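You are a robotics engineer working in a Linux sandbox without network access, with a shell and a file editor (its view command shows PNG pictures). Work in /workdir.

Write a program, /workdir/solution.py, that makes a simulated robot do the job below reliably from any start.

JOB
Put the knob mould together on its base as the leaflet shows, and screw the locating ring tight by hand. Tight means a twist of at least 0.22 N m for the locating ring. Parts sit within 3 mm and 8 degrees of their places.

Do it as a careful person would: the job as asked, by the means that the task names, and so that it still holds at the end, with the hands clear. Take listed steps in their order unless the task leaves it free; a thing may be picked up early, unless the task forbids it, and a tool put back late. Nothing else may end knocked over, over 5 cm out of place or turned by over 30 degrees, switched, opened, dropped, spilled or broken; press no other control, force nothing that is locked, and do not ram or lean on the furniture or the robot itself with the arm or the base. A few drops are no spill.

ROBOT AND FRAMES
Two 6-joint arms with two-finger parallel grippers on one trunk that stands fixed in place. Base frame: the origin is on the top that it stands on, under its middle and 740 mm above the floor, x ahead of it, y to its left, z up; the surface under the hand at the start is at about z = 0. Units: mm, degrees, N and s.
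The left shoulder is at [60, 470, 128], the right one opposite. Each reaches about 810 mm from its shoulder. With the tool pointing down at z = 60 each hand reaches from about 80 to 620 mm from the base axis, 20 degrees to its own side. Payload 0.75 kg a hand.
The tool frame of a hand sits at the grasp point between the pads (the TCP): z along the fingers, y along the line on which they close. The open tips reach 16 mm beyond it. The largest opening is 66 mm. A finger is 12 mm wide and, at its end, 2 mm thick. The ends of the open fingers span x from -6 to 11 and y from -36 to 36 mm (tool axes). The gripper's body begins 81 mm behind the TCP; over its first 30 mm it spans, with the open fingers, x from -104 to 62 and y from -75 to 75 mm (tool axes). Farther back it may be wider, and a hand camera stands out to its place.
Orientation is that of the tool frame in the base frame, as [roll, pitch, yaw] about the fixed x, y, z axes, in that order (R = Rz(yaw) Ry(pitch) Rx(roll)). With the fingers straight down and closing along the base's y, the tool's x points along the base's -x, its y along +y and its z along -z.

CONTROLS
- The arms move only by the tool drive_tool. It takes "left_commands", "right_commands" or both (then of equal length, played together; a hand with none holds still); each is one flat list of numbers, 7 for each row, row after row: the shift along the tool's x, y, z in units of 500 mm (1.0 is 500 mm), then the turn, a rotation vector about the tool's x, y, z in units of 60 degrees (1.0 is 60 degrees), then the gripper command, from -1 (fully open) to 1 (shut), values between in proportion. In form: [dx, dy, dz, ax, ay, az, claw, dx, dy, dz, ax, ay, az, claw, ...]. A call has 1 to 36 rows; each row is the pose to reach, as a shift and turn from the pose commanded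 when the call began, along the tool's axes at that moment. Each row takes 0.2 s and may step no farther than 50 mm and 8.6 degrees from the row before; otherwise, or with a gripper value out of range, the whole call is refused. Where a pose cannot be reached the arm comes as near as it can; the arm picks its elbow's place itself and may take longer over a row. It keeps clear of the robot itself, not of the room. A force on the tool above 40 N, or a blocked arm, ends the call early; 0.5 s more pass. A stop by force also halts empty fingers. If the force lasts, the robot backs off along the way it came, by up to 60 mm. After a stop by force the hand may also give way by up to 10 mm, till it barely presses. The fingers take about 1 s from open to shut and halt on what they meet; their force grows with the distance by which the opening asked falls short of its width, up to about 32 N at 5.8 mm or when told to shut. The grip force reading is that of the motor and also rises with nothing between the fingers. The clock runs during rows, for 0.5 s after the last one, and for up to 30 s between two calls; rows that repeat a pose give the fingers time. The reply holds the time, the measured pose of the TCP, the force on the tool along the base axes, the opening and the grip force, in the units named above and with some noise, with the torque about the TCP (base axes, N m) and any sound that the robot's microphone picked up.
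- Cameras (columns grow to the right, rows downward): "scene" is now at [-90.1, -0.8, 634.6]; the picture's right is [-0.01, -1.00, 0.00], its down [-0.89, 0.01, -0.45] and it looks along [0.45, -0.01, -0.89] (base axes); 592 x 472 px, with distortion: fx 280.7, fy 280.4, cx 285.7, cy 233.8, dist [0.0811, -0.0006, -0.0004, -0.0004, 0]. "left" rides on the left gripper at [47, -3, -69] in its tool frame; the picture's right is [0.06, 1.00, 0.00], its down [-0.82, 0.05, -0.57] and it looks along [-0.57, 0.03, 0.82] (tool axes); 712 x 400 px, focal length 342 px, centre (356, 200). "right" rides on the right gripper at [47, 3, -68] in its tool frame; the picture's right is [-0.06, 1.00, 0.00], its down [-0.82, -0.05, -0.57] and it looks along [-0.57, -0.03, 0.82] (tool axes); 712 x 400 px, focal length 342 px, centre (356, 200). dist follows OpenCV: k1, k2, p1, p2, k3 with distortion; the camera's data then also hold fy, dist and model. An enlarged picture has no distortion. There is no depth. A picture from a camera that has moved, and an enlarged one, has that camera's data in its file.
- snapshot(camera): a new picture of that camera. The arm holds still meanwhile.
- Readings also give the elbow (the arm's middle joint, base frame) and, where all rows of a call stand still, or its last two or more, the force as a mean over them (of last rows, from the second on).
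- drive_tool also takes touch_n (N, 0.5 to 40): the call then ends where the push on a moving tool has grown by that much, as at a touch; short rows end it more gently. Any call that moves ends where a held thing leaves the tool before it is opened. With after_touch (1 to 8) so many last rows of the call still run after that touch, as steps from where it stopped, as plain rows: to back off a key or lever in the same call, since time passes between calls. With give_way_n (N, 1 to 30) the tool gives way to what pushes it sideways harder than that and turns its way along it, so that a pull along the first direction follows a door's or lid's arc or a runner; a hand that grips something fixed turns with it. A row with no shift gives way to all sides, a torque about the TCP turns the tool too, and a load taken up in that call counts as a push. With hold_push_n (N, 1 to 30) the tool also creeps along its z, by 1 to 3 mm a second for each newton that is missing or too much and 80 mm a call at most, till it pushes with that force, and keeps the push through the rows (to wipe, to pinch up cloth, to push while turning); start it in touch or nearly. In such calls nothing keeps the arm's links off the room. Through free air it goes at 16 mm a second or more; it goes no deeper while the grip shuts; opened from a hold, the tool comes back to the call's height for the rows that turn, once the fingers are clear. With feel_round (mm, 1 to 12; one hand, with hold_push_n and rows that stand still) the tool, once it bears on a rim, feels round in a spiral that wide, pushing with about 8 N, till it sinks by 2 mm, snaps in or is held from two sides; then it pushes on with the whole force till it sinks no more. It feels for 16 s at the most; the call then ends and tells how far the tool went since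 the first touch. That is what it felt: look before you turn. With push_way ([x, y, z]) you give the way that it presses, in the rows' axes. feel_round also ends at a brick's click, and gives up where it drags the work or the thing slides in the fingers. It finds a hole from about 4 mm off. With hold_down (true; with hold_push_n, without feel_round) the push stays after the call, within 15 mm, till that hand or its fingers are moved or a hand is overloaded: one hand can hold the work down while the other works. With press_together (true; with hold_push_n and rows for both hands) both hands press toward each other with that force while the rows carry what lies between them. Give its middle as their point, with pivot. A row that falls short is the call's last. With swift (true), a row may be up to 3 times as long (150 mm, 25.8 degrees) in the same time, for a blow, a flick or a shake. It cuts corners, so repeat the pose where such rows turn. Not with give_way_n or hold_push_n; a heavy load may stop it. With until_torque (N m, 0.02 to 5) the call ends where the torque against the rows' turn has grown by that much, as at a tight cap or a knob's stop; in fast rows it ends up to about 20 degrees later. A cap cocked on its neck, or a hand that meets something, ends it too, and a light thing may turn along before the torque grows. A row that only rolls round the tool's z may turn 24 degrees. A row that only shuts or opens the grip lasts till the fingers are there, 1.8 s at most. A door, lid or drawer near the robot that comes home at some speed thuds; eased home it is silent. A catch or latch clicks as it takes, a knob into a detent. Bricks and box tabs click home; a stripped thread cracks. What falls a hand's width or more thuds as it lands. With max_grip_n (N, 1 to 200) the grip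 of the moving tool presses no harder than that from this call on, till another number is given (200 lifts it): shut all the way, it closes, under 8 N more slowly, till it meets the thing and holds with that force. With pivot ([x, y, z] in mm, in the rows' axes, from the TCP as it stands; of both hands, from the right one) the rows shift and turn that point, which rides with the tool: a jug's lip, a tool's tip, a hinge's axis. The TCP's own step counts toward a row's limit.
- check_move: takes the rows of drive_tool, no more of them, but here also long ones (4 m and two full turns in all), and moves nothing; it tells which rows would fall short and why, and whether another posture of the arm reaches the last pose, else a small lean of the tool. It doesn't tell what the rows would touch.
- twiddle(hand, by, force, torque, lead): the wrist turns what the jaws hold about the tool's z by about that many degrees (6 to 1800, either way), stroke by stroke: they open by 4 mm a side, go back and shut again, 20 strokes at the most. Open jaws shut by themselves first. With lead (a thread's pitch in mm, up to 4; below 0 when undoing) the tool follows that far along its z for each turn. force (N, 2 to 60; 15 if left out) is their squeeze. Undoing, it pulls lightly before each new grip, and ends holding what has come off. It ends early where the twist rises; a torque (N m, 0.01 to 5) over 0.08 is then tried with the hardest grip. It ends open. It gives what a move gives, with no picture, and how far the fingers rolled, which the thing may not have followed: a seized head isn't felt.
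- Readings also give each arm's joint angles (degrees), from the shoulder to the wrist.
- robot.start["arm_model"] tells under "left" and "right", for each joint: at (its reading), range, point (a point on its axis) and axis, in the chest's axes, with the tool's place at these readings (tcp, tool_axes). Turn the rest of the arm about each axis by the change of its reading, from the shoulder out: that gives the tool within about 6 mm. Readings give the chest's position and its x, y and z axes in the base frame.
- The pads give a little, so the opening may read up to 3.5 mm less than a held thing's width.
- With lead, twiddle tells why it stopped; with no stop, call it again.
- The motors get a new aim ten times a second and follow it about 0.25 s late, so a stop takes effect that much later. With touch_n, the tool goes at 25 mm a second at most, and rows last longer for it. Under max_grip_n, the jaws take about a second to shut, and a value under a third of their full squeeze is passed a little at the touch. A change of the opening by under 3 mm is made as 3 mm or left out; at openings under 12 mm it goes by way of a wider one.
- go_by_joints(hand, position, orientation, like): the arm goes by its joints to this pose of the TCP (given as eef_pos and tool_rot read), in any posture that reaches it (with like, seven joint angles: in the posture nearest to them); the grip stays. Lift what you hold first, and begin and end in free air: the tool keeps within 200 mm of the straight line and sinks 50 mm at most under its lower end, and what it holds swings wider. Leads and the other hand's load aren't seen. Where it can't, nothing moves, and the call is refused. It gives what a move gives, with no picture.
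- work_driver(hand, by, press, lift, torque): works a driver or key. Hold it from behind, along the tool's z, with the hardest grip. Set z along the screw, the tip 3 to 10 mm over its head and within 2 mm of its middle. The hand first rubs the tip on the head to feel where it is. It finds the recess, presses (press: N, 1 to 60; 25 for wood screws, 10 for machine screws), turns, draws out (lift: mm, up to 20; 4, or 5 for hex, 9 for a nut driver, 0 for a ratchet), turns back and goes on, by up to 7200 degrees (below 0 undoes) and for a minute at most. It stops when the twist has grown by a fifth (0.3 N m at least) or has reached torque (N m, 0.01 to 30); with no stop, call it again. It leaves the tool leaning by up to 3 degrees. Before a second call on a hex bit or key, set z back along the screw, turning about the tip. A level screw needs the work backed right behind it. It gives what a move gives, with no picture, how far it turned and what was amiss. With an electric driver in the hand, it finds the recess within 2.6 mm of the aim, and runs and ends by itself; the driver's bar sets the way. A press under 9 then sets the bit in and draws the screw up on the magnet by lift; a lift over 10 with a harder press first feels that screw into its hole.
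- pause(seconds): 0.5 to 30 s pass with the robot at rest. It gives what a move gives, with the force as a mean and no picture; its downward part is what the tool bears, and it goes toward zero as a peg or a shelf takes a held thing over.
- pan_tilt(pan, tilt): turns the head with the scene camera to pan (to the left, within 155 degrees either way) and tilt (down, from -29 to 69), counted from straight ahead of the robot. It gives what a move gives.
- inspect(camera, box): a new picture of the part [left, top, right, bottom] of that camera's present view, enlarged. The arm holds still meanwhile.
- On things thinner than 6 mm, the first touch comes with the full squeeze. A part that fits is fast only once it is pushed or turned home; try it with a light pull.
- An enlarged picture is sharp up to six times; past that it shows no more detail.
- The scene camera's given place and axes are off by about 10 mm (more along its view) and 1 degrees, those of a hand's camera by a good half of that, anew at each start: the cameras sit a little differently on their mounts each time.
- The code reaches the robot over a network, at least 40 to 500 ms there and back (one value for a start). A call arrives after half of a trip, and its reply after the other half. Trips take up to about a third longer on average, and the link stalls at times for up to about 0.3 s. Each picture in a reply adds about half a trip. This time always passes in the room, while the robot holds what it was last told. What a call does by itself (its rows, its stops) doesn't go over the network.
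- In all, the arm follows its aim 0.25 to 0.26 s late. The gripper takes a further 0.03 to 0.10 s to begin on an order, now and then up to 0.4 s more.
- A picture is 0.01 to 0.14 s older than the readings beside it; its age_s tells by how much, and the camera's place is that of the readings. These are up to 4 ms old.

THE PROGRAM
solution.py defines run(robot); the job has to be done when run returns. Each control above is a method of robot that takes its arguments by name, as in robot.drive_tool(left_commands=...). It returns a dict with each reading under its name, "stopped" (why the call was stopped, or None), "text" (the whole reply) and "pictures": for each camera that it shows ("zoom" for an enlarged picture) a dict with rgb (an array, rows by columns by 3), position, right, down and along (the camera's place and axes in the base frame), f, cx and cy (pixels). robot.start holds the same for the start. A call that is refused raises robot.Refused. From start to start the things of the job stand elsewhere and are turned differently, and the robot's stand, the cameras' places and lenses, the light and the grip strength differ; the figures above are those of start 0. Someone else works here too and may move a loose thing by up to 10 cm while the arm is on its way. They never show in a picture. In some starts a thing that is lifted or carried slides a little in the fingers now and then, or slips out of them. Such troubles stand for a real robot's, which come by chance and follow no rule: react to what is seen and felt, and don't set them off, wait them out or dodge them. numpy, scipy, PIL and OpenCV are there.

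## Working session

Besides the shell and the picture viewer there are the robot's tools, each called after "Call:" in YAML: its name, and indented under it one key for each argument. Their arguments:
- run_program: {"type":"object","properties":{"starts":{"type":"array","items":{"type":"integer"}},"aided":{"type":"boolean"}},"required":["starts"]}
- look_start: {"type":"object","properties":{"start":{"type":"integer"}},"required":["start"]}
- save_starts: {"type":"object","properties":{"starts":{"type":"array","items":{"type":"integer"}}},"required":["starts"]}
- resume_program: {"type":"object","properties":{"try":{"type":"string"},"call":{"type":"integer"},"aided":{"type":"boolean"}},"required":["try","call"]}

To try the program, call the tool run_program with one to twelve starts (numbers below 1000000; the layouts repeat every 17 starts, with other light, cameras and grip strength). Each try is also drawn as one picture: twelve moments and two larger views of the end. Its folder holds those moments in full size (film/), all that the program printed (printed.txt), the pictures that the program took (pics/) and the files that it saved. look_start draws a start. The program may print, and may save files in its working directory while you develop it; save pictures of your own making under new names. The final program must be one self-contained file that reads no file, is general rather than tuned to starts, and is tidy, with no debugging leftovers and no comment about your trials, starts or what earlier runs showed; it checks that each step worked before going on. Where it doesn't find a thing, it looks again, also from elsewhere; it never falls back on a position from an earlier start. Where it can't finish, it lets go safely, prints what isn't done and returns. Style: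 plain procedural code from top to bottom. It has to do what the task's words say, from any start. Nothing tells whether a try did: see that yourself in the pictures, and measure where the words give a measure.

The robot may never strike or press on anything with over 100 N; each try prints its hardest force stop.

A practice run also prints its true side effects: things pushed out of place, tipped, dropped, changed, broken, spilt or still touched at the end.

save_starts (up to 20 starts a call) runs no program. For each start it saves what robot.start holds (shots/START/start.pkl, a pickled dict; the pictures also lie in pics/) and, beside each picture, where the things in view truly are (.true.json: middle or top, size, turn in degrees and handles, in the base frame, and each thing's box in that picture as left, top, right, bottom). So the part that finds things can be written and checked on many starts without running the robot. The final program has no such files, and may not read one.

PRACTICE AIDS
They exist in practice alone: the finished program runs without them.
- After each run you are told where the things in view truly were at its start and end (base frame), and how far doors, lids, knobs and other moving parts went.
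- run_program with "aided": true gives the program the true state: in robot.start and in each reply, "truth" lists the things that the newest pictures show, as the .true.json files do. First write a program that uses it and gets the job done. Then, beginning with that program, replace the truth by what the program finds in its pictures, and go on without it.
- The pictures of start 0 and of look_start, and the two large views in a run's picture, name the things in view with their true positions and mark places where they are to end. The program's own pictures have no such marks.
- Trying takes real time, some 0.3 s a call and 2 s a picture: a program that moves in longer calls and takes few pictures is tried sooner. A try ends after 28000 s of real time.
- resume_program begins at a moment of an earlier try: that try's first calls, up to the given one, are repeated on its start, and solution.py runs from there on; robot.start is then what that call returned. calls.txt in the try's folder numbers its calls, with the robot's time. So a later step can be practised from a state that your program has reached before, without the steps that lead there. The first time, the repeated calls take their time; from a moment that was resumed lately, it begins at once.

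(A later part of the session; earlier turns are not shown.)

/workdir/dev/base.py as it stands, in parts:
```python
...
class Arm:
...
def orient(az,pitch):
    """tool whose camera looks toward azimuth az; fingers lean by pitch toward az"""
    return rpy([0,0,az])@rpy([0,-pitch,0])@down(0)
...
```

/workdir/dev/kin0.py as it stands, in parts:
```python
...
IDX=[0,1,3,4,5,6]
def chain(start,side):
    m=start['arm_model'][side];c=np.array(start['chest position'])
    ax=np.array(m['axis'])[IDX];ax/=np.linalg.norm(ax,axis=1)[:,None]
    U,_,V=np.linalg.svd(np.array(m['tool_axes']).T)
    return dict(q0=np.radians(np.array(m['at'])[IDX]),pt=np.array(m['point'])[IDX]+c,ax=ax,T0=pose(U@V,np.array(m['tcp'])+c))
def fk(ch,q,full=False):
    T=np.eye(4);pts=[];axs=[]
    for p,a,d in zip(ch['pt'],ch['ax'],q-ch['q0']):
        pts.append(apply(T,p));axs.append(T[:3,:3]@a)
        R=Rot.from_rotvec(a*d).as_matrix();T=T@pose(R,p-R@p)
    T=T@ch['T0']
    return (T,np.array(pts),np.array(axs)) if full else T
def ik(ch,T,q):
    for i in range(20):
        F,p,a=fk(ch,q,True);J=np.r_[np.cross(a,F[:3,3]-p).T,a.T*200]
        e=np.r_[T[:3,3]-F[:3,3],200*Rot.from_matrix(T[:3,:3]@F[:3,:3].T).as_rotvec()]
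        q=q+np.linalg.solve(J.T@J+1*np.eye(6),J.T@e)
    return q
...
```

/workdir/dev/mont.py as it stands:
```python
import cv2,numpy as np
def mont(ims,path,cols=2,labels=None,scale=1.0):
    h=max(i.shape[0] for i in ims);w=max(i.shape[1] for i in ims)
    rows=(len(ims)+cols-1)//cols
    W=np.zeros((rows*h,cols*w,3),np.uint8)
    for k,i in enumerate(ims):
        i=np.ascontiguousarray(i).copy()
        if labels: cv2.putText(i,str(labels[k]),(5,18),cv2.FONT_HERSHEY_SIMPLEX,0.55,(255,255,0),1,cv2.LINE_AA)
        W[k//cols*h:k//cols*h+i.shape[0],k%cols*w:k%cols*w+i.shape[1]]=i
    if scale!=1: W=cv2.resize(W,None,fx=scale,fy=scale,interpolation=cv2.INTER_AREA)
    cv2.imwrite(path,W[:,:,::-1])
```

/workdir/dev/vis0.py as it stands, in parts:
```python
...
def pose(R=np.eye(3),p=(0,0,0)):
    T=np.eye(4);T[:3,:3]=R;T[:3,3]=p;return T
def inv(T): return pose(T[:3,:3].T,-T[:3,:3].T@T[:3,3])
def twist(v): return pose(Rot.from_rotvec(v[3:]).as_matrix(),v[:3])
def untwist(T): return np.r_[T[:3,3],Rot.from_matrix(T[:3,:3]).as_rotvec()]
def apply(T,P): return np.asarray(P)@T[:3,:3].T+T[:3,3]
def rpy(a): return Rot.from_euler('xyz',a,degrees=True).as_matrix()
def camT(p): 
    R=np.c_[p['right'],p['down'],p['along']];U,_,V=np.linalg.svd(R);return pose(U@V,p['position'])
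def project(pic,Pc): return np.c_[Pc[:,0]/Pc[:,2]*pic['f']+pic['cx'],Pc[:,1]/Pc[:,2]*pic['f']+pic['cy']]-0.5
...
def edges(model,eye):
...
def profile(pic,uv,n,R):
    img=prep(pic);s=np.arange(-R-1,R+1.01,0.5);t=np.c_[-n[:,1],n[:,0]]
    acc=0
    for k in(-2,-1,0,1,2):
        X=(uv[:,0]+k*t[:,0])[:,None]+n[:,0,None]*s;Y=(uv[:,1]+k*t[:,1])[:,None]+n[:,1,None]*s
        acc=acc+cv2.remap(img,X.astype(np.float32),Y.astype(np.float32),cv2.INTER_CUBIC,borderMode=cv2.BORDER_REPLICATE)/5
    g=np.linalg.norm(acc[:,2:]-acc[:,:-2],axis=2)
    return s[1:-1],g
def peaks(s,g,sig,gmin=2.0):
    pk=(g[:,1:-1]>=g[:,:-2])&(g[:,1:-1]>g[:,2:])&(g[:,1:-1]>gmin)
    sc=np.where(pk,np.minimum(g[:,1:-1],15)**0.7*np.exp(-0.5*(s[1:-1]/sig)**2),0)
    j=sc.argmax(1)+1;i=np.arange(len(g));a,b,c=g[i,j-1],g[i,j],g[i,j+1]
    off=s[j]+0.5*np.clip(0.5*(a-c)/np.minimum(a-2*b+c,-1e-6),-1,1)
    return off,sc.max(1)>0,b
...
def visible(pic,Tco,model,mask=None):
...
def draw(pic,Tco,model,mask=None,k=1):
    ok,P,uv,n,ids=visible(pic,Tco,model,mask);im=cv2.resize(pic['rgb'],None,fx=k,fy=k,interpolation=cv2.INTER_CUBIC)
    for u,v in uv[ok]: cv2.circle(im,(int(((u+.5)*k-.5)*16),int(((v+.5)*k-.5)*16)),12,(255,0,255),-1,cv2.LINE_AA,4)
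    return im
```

Call:
run_program:
  starts: [0]

```text
start 0: the program ran to its end; ended at 169 s after 61 calls; force stops 0; side effects: none; picture: runs/007_start0/film.png
truly, at the start (base frame, mm): ejector plate middle [193.0, 216.0, 7.0], turned 9.0 degrees; core plate middle [106.0, 329.0, 9.0], turned -161.0 degrees; cavity plate middle [382.0, 236.0, 14.0], turned -90.0 degrees; ejector pin middle [305.0, -155.0, 34.0], turned -90.0 degrees; guide pillar middle [305.0, -305.0, 37.0], turned -90.0 degrees; return spring middle [385.0, -171.0, 10.0], turned 83.0 degrees; core insert middle [233.0, 149.0, 10.0], turned -77.0 degrees; ejector pin middle [305.0, -205.0, 34.0], turned -90.0 degrees; guide pillar middle [305.0, -355.0, 37.0], turned -90.0 degrees; return spring middle [245.0, -460.0, 10.0], turned -128.0 degrees; core insert middle [323.0, -69.0, 10.0], turned -75.0 degrees; sprue bush middle [138.0, -226.0, 18.0], turned -146.0 degrees; locating ring middle [384.0, -82.0, 10.0], turned -32.0 degrees; mould base middle [240.0, 10.0, 24.0], turned -90.0 degrees; mould leaflet middle [553.0, -38.0, 133.0], turned -98.0 degrees
truly, at the end (base frame, mm): ejector plate middle [193.0, 216.0, 7.0], turned 9.0 degrees; core plate middle [106.0, 329.0, 9.0], turned -161.0 degrees; cavity plate middle [382.0, 236.0, 14.0], turned -90.0 degrees; ejector pin middle [305.0, -155.0, 34.0], turned -90.0 degrees; guide pillar middle [305.0, -305.0, 37.0], turned -90.0 degrees; return spring middle [385.0, -171.0, 10.0], turned 83.0 degrees; core insert middle [233.0, 149.0, 10.0], turned -77.0 degrees; ejector pin middle [305.0, -205.0, 34.0], turned -90.0 degrees; guide pillar middle [305.0, -355.0, 37.0], turned -90.0 degrees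; return spring middle [245.0, -460.0, 10.0], turned -128.0 degrees; core insert middle [323.0, -69.0, 10.0], turned -75.0 degrees; sprue bush middle [138.0, -226.0, 18.0], turned -146.0 degrees; locating ring middle [384.0, -82.0, 10.0], turned -32.0 degrees; mould base middle [240.0, 10.0, 24.0], turned -90.0 degrees; mould leaflet middle [553.0, -38.0, 133.0], turned -98.0 degrees
dither
[ 0.77  2.14 -4.45] [-0.04  0.78 -0.66] [ 0.97 -1.82  3.85] [-0.28 -1.69 -0.56] [-1.93  2.69 -4.45] [ 0.05  0.07  0.76  0.05 -0.24  0.14]
[-0.18 -0.11 -3.30] [ 0.27  1.27  0.50] [ 0.89 -0.76  2.40] [-1.04  0.42 -1.00] [ 0.12 -0.11 -2.90] [-0.02  0.39 -0.01  0.03 -0.08 -0.03]
[-1.02  1.10 -0.40] [ 1.82  1.56 -1.90] [-0.82 -0.30  0.00] [ 1.20 -0.85 -0.30] [-1.28 -0.06 -2.10] [ 0.20  0.08  0.29 -0.09 -0.26  0.13]
[-0.39 -0.51  1.76] [ 0.80  0.71 -0.84] [-1.31  1.19 -3.14] [-1.85  1.04 -1.94] [ 3.11  1.39 -1.44] [-0.39  0.10  0.13 -0.10 -0.23 -0.26]
dither2
[-1.27  0.61 -1.17] [ 1.38 -0.14 -1.37] [ 1.35  0.20  0.53] [-1.85 -0.22  0.43] [-0.53  1.14 -1.07] [ 0.04 -0.03  0.26 -0.09 -0.02 -0.04]
[-0.81  0.83 -1.56] [ 0.87 -0.55 -0.36] [-0.27  0.12  1.14] [ 0.86  0.43 -0.66] [-0.32  0.06 -0.06] [ 0.08  0.13 -0.19 -0.08  0.26  0.30]
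[-0.23  0.28 -0.55] [-0.11 -0.26 -1.95] [-0.03  0.90  1.05] [-0.41  1.41 -0.65] [ 0.98 -0.90 -0.05] [-0.06  0.07 -0.10 -0.02 -0.17  0.05]
[-0.89 -0.73 -0.16] [ 0.53  0.01 -0.15] [-0.20  1.05 -3.15] [-0.55  2.09 -1.45] [ 0.47 -0.95  3.25] [-0.09 -0.35 -0.11  0.16 -0.06 -0.02]
int
[-1.52  0.58  4.45] [-1.30  0.32  1.65] [ 1.06 -0.87  0.94] [ 1.16 -0.97  0.94] [ 0.92 -0.70  0.84] [-0.01  0.17 -0.43 -0.10  0.26 -0.29]
[-0.00  0.01 -2.11] [-0.00  0.01 -2.11] [-0.14  0.37 -1.91] [-0.14  0.27 -1.71] [-0.10  0.21 -1.61] [ 0.05  0.19  0.03 -0.09 -0.01  0.07]
[ 2.77 -1.17  6.74] [ 1.52 -1.03  3.34] [-0.50 -0.23  1.64] [-0.89  0.71 -1.36] [-0.93  0.78 -1.86] [ 0.05  0.12  0.19  0.02 -0.01 -0.05]
[-0.32  0.77 -4.06] [-0.22  0.67 -3.66] [ 1.17 -0.02 -2.86] [ 0.86 -0.33  0.24] [ 0.60 -0.10 -0.06] [-0.00 -0.09  0.14 -0.12 -0.25  0.33]
```

```bash
cd /workdir; python3 - <<'E'
import pickle,sys
sys.path.insert(0,'/workdir/dev')
from mont import mont
import numpy as np,cv2
L=[d for d in pickle.load(open('/workdir/dev/fing0.pkl','rb')) if d['tag']=='fing']
br=lambda a:(255*(a/255.)**0.6).astype(np.uint8)
ims=[br(d['pictures'][d['side']]['rgb']) for d in L]
mont([ims[i] for i in(0,6,2,8,4,11)],'/tmp/a.png',2)
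E
```

```text
(no output)
```

View /tmp/a.png

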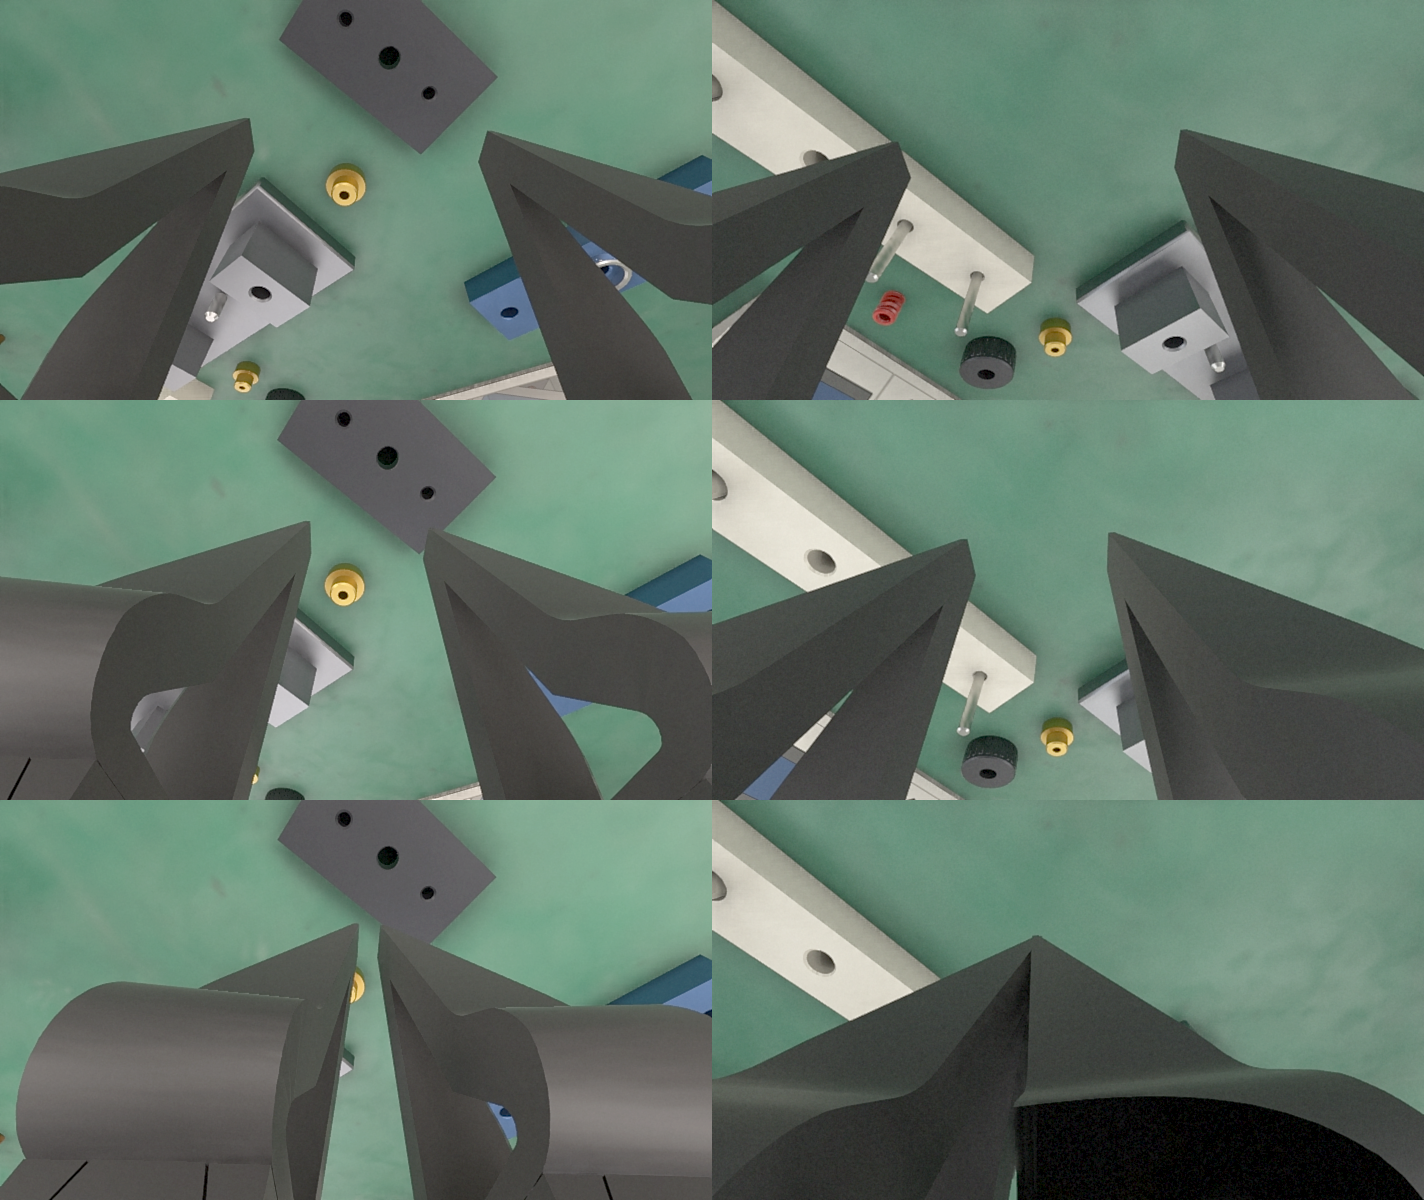

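```bash
cd /workdir; cat > dev/t6.py <<'E'
import pickle,sys
sys.path.insert(0,'/workdir/dev')
from mont import mont
from vis0 import *
from scipy.optimize import least_squares
np.set_printoptions(precision=2,suppress=True,linewidth=160)
A=pickle.load(open('/workdir/dev/fing0.pkl','rb'));L=[d for d in A if d['tag']=='fing' and d['g']<0.6]
st=A[0]
nom={s:inv(pose(rpy(st[s+'_tool_rot']),st[s+'_eef_pos']))@camT(st['pictures'][s]) for s in('left','right')}
print(nom)
M={'left':nom['left']@twist(np.r_[-1.97,3.83,-2.72,np.radians([0.17,-0.36,0.12])]),'right':nom['right']@twist(np.r_[4.6,-0.7,11.3,np.radians([0.36,2.02,-2.64])])}
def ray(s,u,v): return M[s][:3,3],M[s][:3,:3]@[(u+.5-356)/342.1,(v+.5-200)/342.1,1]
def aty(s,u,v,y):
    o,d=ray(s,u,v);return o+d*(y-o[1])/d[1]
for uv,y in[((250,119),-33),((254,150),-33),((160,398),-33),((488,131),33),((479,162),33),((560,398),33)]: print(aty('left',*uv,y))
for uv,y in[((186,142),-33),((199,176),-33),((100,398),-33),((470,130),33),((463,166),33),((545,398),33)]: print(aty('right',*uv,y))
def tri(a,b,dy):
    o,d=ray('left',*a);o2,d2=ray('left',*b);o2=o2+[0,dy,0];t=np.linalg.lstsq(np.c_[d,-d2],o2-o,rcond=None)[0];return o+d*t[0]
print(tri((250,119),(309,121),-16.5),tri((488,131),(430,127),16.5))
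def make(p,w):
    m=[]
    for s in(-1,1):
        y=s*w/2
        m+=[('line',[p['xf'],y,p['zf']],[p['xn'],y,p['zn']]),('line',[p['xf'],y,p['zf']],[p['xf2'],y,-40]),('line',[p['xo'],y+s*p['yo'],15],[p['xo2'],y+s*p['yo2'],-30])]
    return m
E
python3 dev/t6.py; python3 - <<'E'
import pickle,sys,cv2,numpy as np
sys.path.insert(0,'/workdir/dev')
from mont import mont
L=[d for d in pickle.load(open('/workdir/dev/fing0.pkl','rb')) if d['tag']=='fing']
br=lambda a:(255*(a/255.)**0.5).astype(np.uint8)
ims=[cv2.resize(br(L[i]['pictures'][L[i]['side']]['rgb'])[105:205,x:x+110],None,fx=4,fy=4,interpolation=cv2.INTER_CUBIC) for i,x in((0,180),(0,450),(2,250),(2,390),(6,130),(6,440))]
mont(ims,'/tmp/a.png',3)
E
```

```text
{'left': array([[  0.06,  -0.82,  -0.57,  47.27],
       [  1.  ,   0.05,   0.03,  -2.73],
       [ -0.  ,  -0.58,   0.82, -68.12],
       [  0.  ,   0.  ,   0.  ,   1.  ]]), 'right': array([[ -0.06,  -0.82,  -0.57,  46.15],
       [  1.  ,  -0.05,  -0.04,   3.29],
       [ -0.  ,  -0.58,   0.82, -67.59],
       [  0.  ,   0.  ,   0.  ,   1.  ]])}
[  7.09 -33.    20.27]
[ -2.68 -33.    20.23]
[-13.44 -33.   -45.93]
[ 9.53 33.   14.43]
[ 0.01 33.   14.37]
[-13.21  33.   -44.2 ]
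[  4.76 -33.    17.23]
[ -5.36 -33.    18.37]
[-16.4  -33.   -31.35]
[ 9.17 33.   13.24]
[ 0.11 33.   13.13]
[ -8.65  33.   -35.29]
[  7.66 -32.58  18.89] [ 8.18 34.41 17.69]
```

View /tmp/a.png

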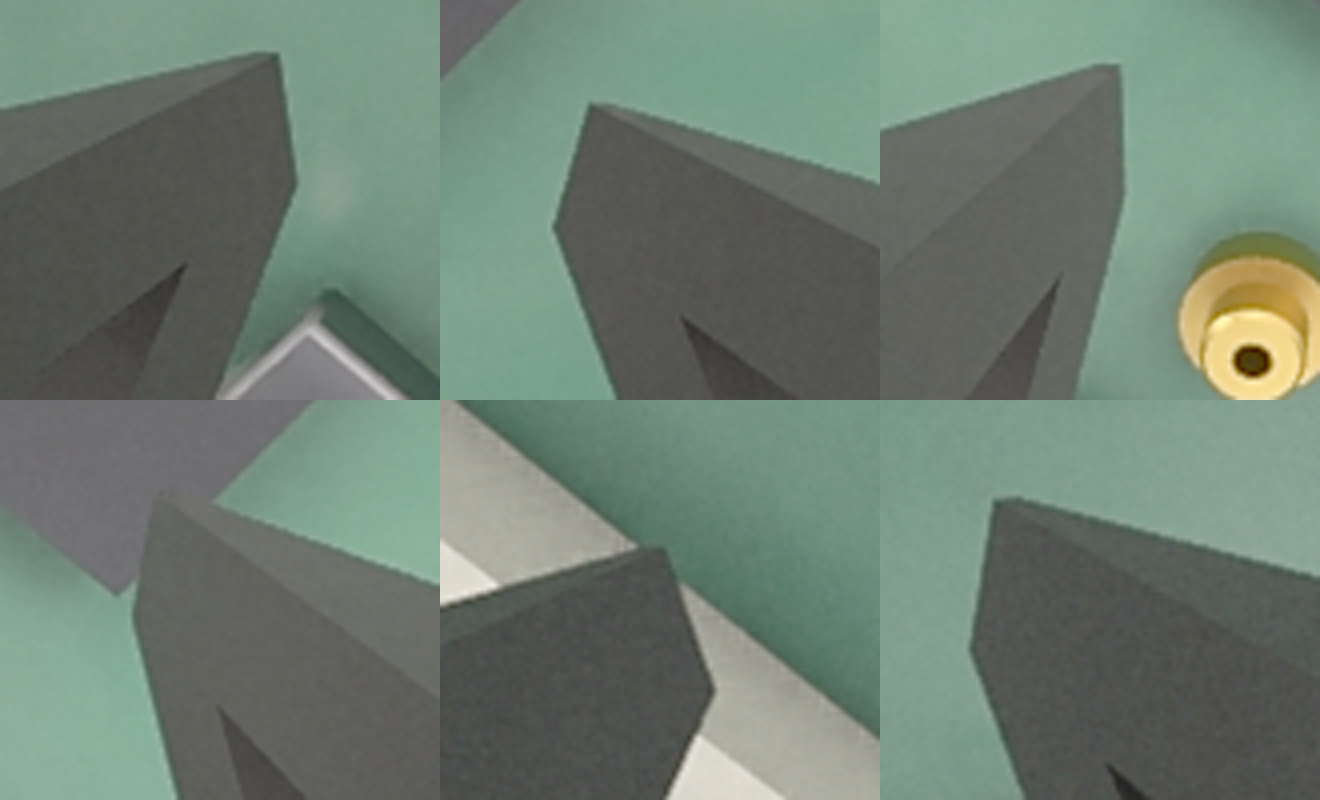

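```bash
cd /workdir; python3 - <<'E'
s=open('dev/t6.py').read()
s=s[:s.index('def ray')]+'''
def lines(p,w):
    m=[]
    for s in(-1,1):
        y=s*(w/2+p['dw'])
        m+=[('line',[-p['h'],y,16],[p['h'],y,16]),('line',[-p['h'],y,16],[p['xf2'],y+s*p['yf2'],-30]),('line',[p['xo'],y+s*p['yo'],16],[p['xo2'],y+s*p['yo2'],-20])]
    return m
P0=dict(h=4.8,dw=0,xf2=-13,yf2=0,xo=4.8,yo=1.5,xo2=18,yo2=25)
pts={'left':[((250,119),(254,150),(160,398),(243,119),(0,172)),((488,131),(479,162),(560,398),(492,131),(711,197))],'right':[((186,142),(199,176),(100,398),(180,142),(0,196)),((470,130),(463,166),(545,398),(477,130),(711,192))]}
from scipy.spatial.transform import Rotation
cam=L[0]['pictures']['left']
keys=['h','dw','xf2','yf2','yo','xo2','yo2']
def unpack(x):
    p=dict(P0);p.update(zip(keys,x[12:]));p['xo']=p['h']
    return {s:inv(M[s]@twist(x[6*i:6*i+6]*[1,1,1,.01,.01,.01])) for i,s in enumerate(M)},p
def dl(T,a,b,q):
    n=np.cross(apply(T,a),apply(T,b));n/=np.linalg.norm(n[:2]);q=np.atleast_2d(q);return (np.c_[(q+.5-[356,200])/342.1,np.ones(len(q))]@n)*342.1
def r0(x):
    T,p=unpack(x);m=lines(p,66);o=[]
    for s in M:
        for k in(0,1):
            a=pts[s][k];o+=[dl(T[s],*m[3*k][1:],[a[0],a[1]]),dl(T[s],*m[3*k+1][1:],[a[1],a[2]]),dl(T[s],*m[3*k+2][1:],[a[3],a[4]]),project(cam,apply(T[s],[m[3*k][2]]))[0]-a[0]]
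    return np.r_[np.concatenate(o),0.1*(x-x0),x[13]*5,x[15]*5]
x0=np.r_[np.zeros(12),[P0[k] for k in keys]]
x=least_squares(r0,x0).x;print(x)
for R in(8,5,3,2,2):
    T,p=unpack(x);obs=[]
    for d in L:
        s=d['side'];pic=d['pictures'][s];w=d[s+'_width'];ok,P,uv,n,ids=visible(pic,T[s],lines(p,w))
        sg,g=profile(pic,uv,n,R);off,good,_=peaks(sg,g,R*.7);good&=ok
        for i in range(6): obs.append((s,w,i,(uv+off[:,None]*n)[good&(ids==i)]))
    def r(x):
        T,p=unpack(x);return np.concatenate([dl(T[s],*lines(p,w)[i][1:],q) for s,w,i,q in obs if len(q)])
    o=least_squares(r,x,loss='cauchy',f_scale=0.3);x=o.x
T,p=unpack(x);print(p,np.median(abs(o.fun)))
for s in M: print(s,inv(T[s])[:3,3],untwist(inv(nom[s])@inv(T[s]))*[1,1,1,57.3,57.3,57.3])
mont([draw(d['pictures'][d['side']],T[d['side']],lines(p,d[d['side']+'_width'])) for d in (L[0],L[3],L[4],L[7])],'/tmp/a.png',2)
'''
open('dev/t6.py','w').write(s)
E
python3 dev/t6.py | tail -4
```

```text
[  1.23   1.02   0.82  -2.59  -2.21  -0.4    0.22  -1.15   1.04  -3.56  -1.87   3.24   4.83   0.   -12.6   -0.     1.51  12.63  19.1 ]
{'h': np.float64(4.88679630422174), 'dw': np.float64(-0.05151845846681592), 'xf2': np.float64(-21.74263086726144), 'yf2': np.float64(4.703795726967106), 'xo': np.float64(4.88679630422174), 'yo': np.float64(2.2336125967845866), 'xo2': np.float64(12.097193200602247), 'yo2': np.float64(17.911929277251108)} 0.09748937857652594
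left [ 42.05  -5.96 -73.67] [-3.52  7.31 -1.65  0.11 -0.09  0.17]
right [ 37.8    9.59 -57.84] [ 6.81  0.89 12.54  0.37 -0.04 -0.99]
```

View /tmp/a.png

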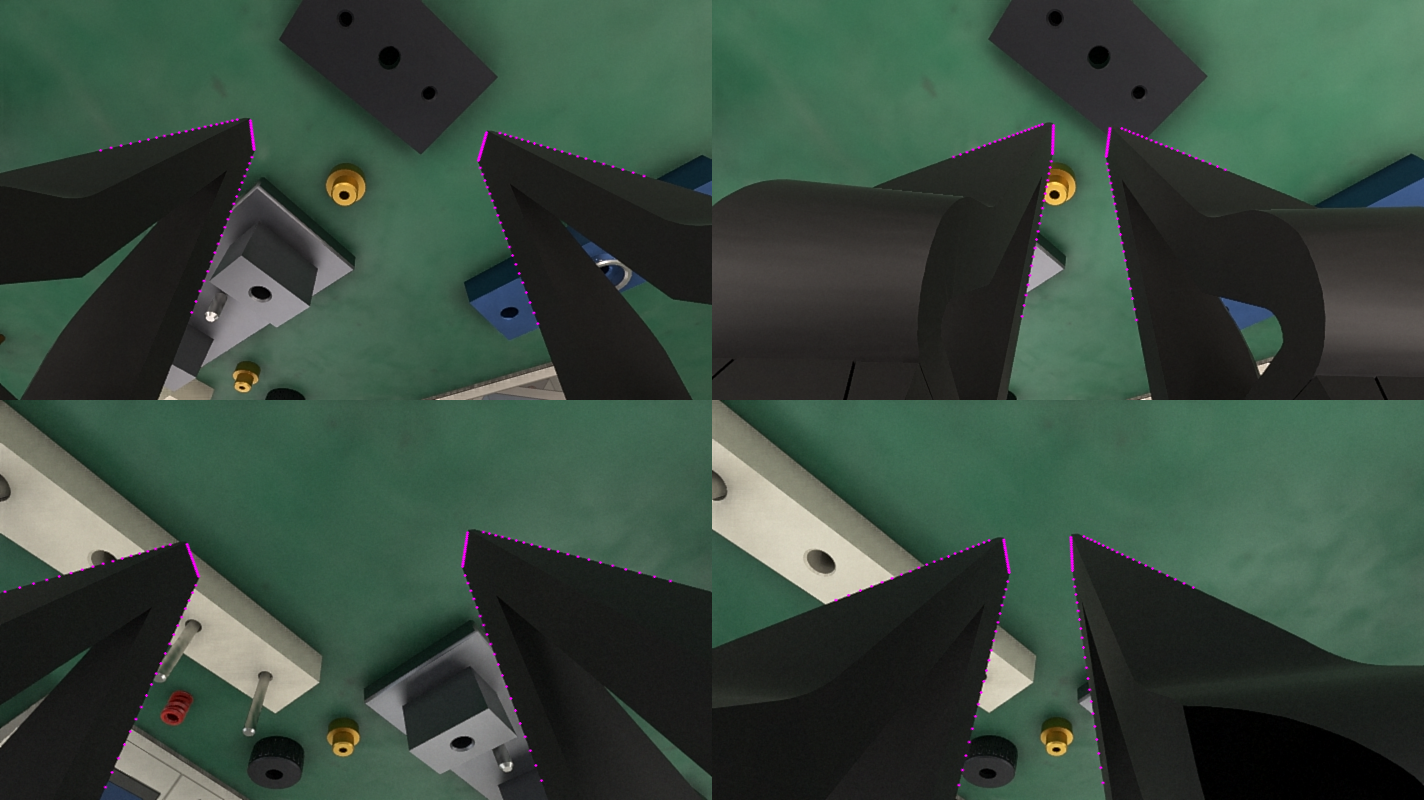

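```bash
cd /workdir
cat dev/vis0.py dev/kin0.py dev/base.py | grep -v "^from vis0" > solution.py; cat >> solution.py <<'E'
def run(robot):
    np.set_printoptions(precision=2,suppress=True,linewidth=250,formatter={'float':'{:5.2f}'.format})
    side='left';p=[250,70,130]
    A=Arm(robot,side);ch=chain(robot.start,side);az=-60
    o=robot.go_by_joints(hand=side,position=p,orientation=[180,0,180+az])
    A.p=np.array(p,float);A.R=orient(az,0);T0=pose(A.R,A.p)
    q=np.radians(np.array(o[side+'_joint angles'])[IDX]);qc=ik(ch,T0,q)
    def send(qs):
        rows=[]
        for qc in qs:
            T=fk(ch,qc);rows+=A.rows(T[:3,3],T[:3,:3],-1,n=1)
        o=robot.drive_tool(left_commands=[float(x) for x in rows]);A.p=T[:3,3];A.R=T[:3,:3];return np.array(o['left_eef_pos']),np.array(o['left_joint angles'])[IDX]
    F,pp,aa=fk(ch,qc,True);J=np.cross(aa,F[:3,3]-pp)*np.pi/180;E=np.eye(6)
    robot.pause(seconds=20)
    for j,st in((4,.08),(3,.08),(0,.05),(2,.08)):
        p0,j0=send([qc]);out=[];oj=[]
        for k in range(22):
            qc=qc+np.radians(st)*E[j];p1,j1=send([qc]);out.append((p1-p0)@J[j]/(J[j]@J[j]));oj.append(j1[j]-j0[j])
        print('ramp',j,st,np.array(out));print('     jr    ',np.array(oj))
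        qc=qc-np.radians(0.25)*E[j];p0,j0=send([qc]*3)
        for a in(0.3,0.5,0.7,1.0):
            out=[]
            for sg in(1,1,1,-1,-1,-1):
                p1,j1=send([qc+np.radians(a*sg)*E[j],qc]);out.append((p1-p0)@J[j]/(J[j]@J[j]));p0=p1
            print('  pulse',a,np.array(out))
E
```

```text
(no output)
```

Call:
run_program:
  starts: [0]

```text
start 0: the program ran to its end; ended at 230 s after 194 calls; force stops 0; side effects: none; picture: runs/008_start0/film.png
truly, at the start (base frame, mm): ejector plate middle [193.0, 216.0, 7.0], turned 9.0 degrees; core plate middle [106.0, 329.0, 9.0], turned -161.0 degrees; cavity plate middle [382.0, 236.0, 14.0], turned -90.0 degrees; ejector pin middle [305.0, -155.0, 34.0], turned -90.0 degrees; guide pillar middle [305.0, -305.0, 37.0], turned -90.0 degrees; return spring middle [385.0, -171.0, 10.0], turned 83.0 degrees; core insert middle [233.0, 149.0, 10.0], turned -77.0 degrees; ejector pin middle [305.0, -205.0, 34.0], turned -90.0 degrees; guide pillar middle [305.0, -355.0, 37.0], turned -90.0 degrees; return spring middle [245.0, -460.0, 10.0], turned -128.0 degrees; core insert middle [323.0, -69.0, 10.0], turned -75.0 degrees; sprue bush middle [138.0, -226.0, 18.0], turned -146.0 degrees; locating ring middle [384.0, -82.0, 10.0], turned -32.0 degrees; mould base middle [240.0, 10.0, 24.0], turned -90.0 degrees; mould leaflet middle [553.0, -38.0, 133.0], turned -98.0 degrees
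truly, at the end (base frame, mm): ejector plate middle [193.0, 216.0, 7.0], turned 9.0 degrees; core plate middle [106.0, 329.0, 9.0], turned -161.0 degrees; cavity plate middle [382.0, 236.0, 14.0], turned -90.0 degrees; ejector pin middle [305.0, -155.0, 34.0], turned -90.0 degrees; guide pillar middle [305.0, -305.0, 37.0], turned -90.0 degrees; return spring middle [385.0, -171.0, 10.0], turned 83.0 degrees; core insert middle [233.0, 149.0, 10.0], turned -77.0 degrees; ejector pin middle [305.0, -205.0, 34.0], turned -90.0 degrees; guide pillar middle [305.0, -355.0, 37.0], turned -90.0 degrees; return spring middle [245.0, -460.0, 10.0], turned -128.0 degrees; core insert middle [323.0, -69.0, 10.0], turned -75.0 degrees; sprue bush middle [138.0, -226.0, 18.0], turned -146.0 degrees; locating ring middle [384.0, -82.0, 10.0], turned -32.0 degrees; mould base middle [240.0, 10.0, 24.0], turned -90.0 degrees; mould leaflet middle [553.0, -38.0, 133.0], turned -98.0 degrees
ramp 4 0.08 [ 0.01  0.04  0.17  0.11  0.09  0.40  0.38  0.42  0.45  0.48  0.55  0.59  0.62  1.14  1.11  1.09  1.13  1.32  1.44  1.47  1.51  2.23]
     jr     [ 0.00  0.00  0.10  0.10  0.20  0.40  0.40  0.40  0.40  0.40  0.50  0.60  0.60  1.20  1.20  1.20  1.20  1.20  1.20  1.20  1.20  2.00]
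  pulse 0.3 [-0.08  0.04  0.00  0.01 -0.03 -0.03]
  pulse 0.5 [-0.03  0.00 -0.03 -0.23  0.10 -0.03]
  pulse 0.7 [ 0.33 -0.10 -0.06 -0.54  0.00  0.04]
  pulse 1.0 [ 0.54  0.01  0.19 -0.98  0.12  0.15]
ramp 3 0.08 [ 0.00  0.01  0.01  0.45  0.45  0.44  0.45  0.45  0.46  0.46  0.97  0.99  0.99  0.99  1.01  1.04  1.53  1.55  1.55  1.55  1.57  1.57]
     jr     [ 0.00  0.00  0.00  0.50  0.50  0.50  0.50  0.50  0.50  0.50  1.00  1.00  1.00  1.00  1.00  1.00  1.50  1.50  1.50  1.50  1.50  1.50]
  pulse 0.3 [ 0.01  0.01  0.00  0.01 -0.03  0.04]
  pulse 0.5 [ 0.11  0.05  0.05 -0.25  0.16  0.03]
  pulse 0.7 [ 0.38  0.02  0.03 -0.51 -0.00 -0.08]
  pulse 1.0 [ 0.29  0.05 -0.10 -0.55  0.10 -0.24]
ramp 0 0.05 [-0.01  0.04  0.13  0.27  0.29  0.40  0.41  0.49  0.50  0.51  0.52  0.72  0.73  0.80  0.82  0.83  0.83  0.88  0.97  1.07  1.14  1.15]
     jr     [ 0.00  0.00  0.10  0.20  0.20  0.40  0.40  0.40  0.40  0.50  0.50  0.70  0.70  0.70  0.70  0.80  0.80  0.80  0.90  1.00  1.00  1.00]
  pulse 0.3 [-0.06 -0.01  0.00 -0.10  0.00  0.01]
  pulse 0.5 [ 0.25  0.05  0.03 -0.28  0.10 -0.23]
  pulse 0.7 [ 0.25  0.05  0.17 -0.47  0.07 -0.08]
  pulse 1.0 [ 0.16  0.29 -0.05 -0.45  0.16  0.02]
ramp 2 0.08 [-0.02 -0.02  0.01  0.14  0.15  0.32  0.34  0.43  0.46  0.57  0.95  1.00  1.03  1.05  1.11  1.14  1.43  1.46  1.50  1.58  1.60  1.63]
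     jr     [-0.10  0.00  0.00  0.00  0.00  0.20  0.20  0.30  0.40  0.50  0.90  0.90  1.00  1.00  1.10  1.10  1.50  1.50  1.50  1.60  1.60  1.70]
  pulse 0.3 [-0.01  0.10 -0.02 -0.01 -0.06 -0.05]
  pulse 0.5 [ 0.01 -0.05  0.02 -0.01 -0.12 -0.04]
  pulse 0.7 [ 0.30  0.31 -0.10 -0.30 -0.12 -0.36]
  pulse 1.0 [ 0.69 -0.06  0.21 -0.68 -0.07  0.12]
```

```bash
cd /workdir; python3 - <<'E'
s=open('solution.py').read()
s=s[:s.index("    robot.pause(seconds=20)")]+'''
    robot.pause(seconds=10)
    for ex,nm in((np.radians(2)*E[5],'roll'),):
      for j,st in((4,.08),(3,.08),(0,.05),(2,.08)):
        p0,j0=send([qc]);out=[];oj=[]
        for k in range(26):
            qc=qc+np.radians(st)*E[j]*(1 if k<14 else -1);p1,j1=send([qc+ex,qc]);out.append((p1-p0)@J[j]/(J[j]@J[j]));oj.append(j1[j]-j0[j])
        print('ramp',nm,j,st,np.array(out));print('     jr    ',np.array(oj))
    r=robot.check_move(left_commands=[0,0,0.1,0,0,0,-1, 0,0,0.05,0,0,0,-1]);print(r)
    r=robot.check_move(left_commands=[0,0,0.1,0,0,0,-1, -0.6,0,0.05,0,0,0,-1, 0.7,0,0.05,0,0,0,-1]);print(r)
'''
open('solution.py','w').write(s)
E
```

```text
(no output)
```

Call:
run_program:
  starts: [0]

```text
start 0: the program ran to its end; ended at 139 s after 112 calls; force stops 0; side effects: none; picture: runs/009_start0/film.png
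truly, at the start (base frame, mm): ejector plate middle [193.0, 216.0, 7.0], turned 9.0 degrees; core plate middle [106.0, 329.0, 9.0], turned -161.0 degrees; cavity plate middle [382.0, 236.0, 14.0], turned -90.0 degrees; ejector pin middle [305.0, -155.0, 34.0], turned -90.0 degrees; guide pillar middle [305.0, -305.0, 37.0], turned -90.0 degrees; return spring middle [385.0, -171.0, 10.0], turned 83.0 degrees; core insert middle [233.0, 149.0, 10.0], turned -77.0 degrees; ejector pin middle [305.0, -205.0, 34.0], turned -90.0 degrees; guide pillar middle [305.0, -355.0, 37.0], turned -90.0 degrees; return spring middle [245.0, -460.0, 10.0], turned -128.0 degrees; core insert middle [323.0, -69.0, 10.0], turned -75.0 degrees; sprue bush middle [138.0, -226.0, 18.0], turned -146.0 degrees; locating ring middle [384.0, -82.0, 10.0], turned -32.0 degrees; mould base middle [240.0, 10.0, 24.0], turned -90.0 degrees; mould leaflet middle [553.0, -38.0, 133.0], turned -98.0 degrees
truly, at the end (base frame, mm): ejector plate middle [193.0, 216.0, 7.0], turned 9.0 degrees; core plate middle [106.0, 329.0, 9.0], turned -161.0 degrees; cavity plate middle [382.0, 236.0, 14.0], turned -90.0 degrees; ejector pin middle [305.0, -155.0, 34.0], turned -90.0 degrees; guide pillar middle [305.0, -305.0, 37.0], turned -90.0 degrees; return spring middle [385.0, -171.0, 10.0], turned 83.0 degrees; core insert middle [233.0, 149.0, 10.0], turned -77.0 degrees; ejector pin middle [305.0, -205.0, 34.0], turned -90.0 degrees; guide pillar middle [305.0, -355.0, 37.0], turned -90.0 degrees; return spring middle [245.0, -460.0, 10.0], turned -128.0 degrees; core insert middle [323.0, -69.0, 10.0], turned -75.0 degrees; sprue bush middle [138.0, -226.0, 18.0], turned -146.0 degrees;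 locating ring middle [384.0, -82.0, 10.0], turned -32.0 degrees; mould base middle [240.0, 10.0, 24.0], turned -90.0 degrees; mould leaflet middle [553.0, -38.0, 133.0], turned -98.0 degrees
ramp roll 4 0.08 [ 0.04  0.18  0.15  0.13  0.14  0.20  0.50  0.50  0.76  0.69  1.18  1.13  1.06  1.03  1.01  0.95  0.93  0.94  0.86  0.86  0.79  0.81  0.49  0.41  0.58  0.27]
     jr     [ 0.00  0.00  0.00  0.00  0.00  0.00  0.10  0.10  0.30  0.30  0.70  0.70  0.60  0.60  0.60  0.40  0.40  0.40  0.20  0.20  0.20  0.20  0.00 -0.20 -0.10 -0.40]
ramp roll 3 0.08 [ 0.19  0.35  0.46  0.49  0.30  0.61  0.56  0.81  0.87  0.94  0.98  1.03  1.11  1.15  1.22  1.18  1.18  0.94  0.75  0.79  0.71  0.63  0.46  0.40  0.17  0.23]
     jr     [ 0.20  0.30  0.40  0.50  0.30  0.60  0.50  0.70  0.80  0.90  1.00  1.10  1.10  1.20  1.20  1.10  1.00  1.00  0.80  0.90  0.80  0.70  0.50  0.50  0.30  0.40]
ramp roll 0 0.05 [-0.05 -0.02  0.02  0.23  0.24  0.26  0.27  0.29  0.34  0.47  0.49  0.49  0.60  0.61  0.61  0.64  0.63  0.62  0.58  0.54  0.52  0.44  0.44  0.42  0.39  0.36]
     jr     [ 0.00  0.00  0.00  0.20  0.20  0.30  0.30  0.30  0.30  0.50  0.60  0.60  0.70  0.70  0.70  0.70  0.70  0.70  0.60  0.60  0.50  0.50  0.50  0.40  0.40  0.40]
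ramp roll 2 0.08 [ 0.02  0.04  0.13  0.32  0.34  0.38  0.56  0.60  0.65  0.86  0.91  0.95  1.33  1.39  1.37  1.35  1.32  1.28  1.23  1.17  1.10  1.02  0.91  0.89  0.72  0.61]
     jr     [ 0.00  0.00  0.10  0.40  0.40  0.50  0.60  0.70  0.70  0.90  1.00  1.00  1.40  1.50  1.50  1.40  1.40  1.40  1.30  1.30  1.20  1.10  1.10  1.10  0.80  0.70]
{'stopped': None, 'text': 'every row is in reach', 'every row is in reach': '', 'pictures': {}}
{'stopped': None, 'text': 'left hand would fall short: row 2, 3 (row 2: the arm is stretched; short by 160.0 mm and 0.0 degrees; no clear posture reaches the last pose from here; it does with the tool turned by [13.0, 7.0, 0.0] degrees about the base axes)', 'left hand would fall short': 'row 2, 3 (row 2: the arm is stretched; short by 160.0 mm and 0.0 degrees; no clear posture reaches the last pose from here; it does with the tool turned by [13.0, 7.0, 0.0] degrees about the base axes)', 'pictures': {}}
```

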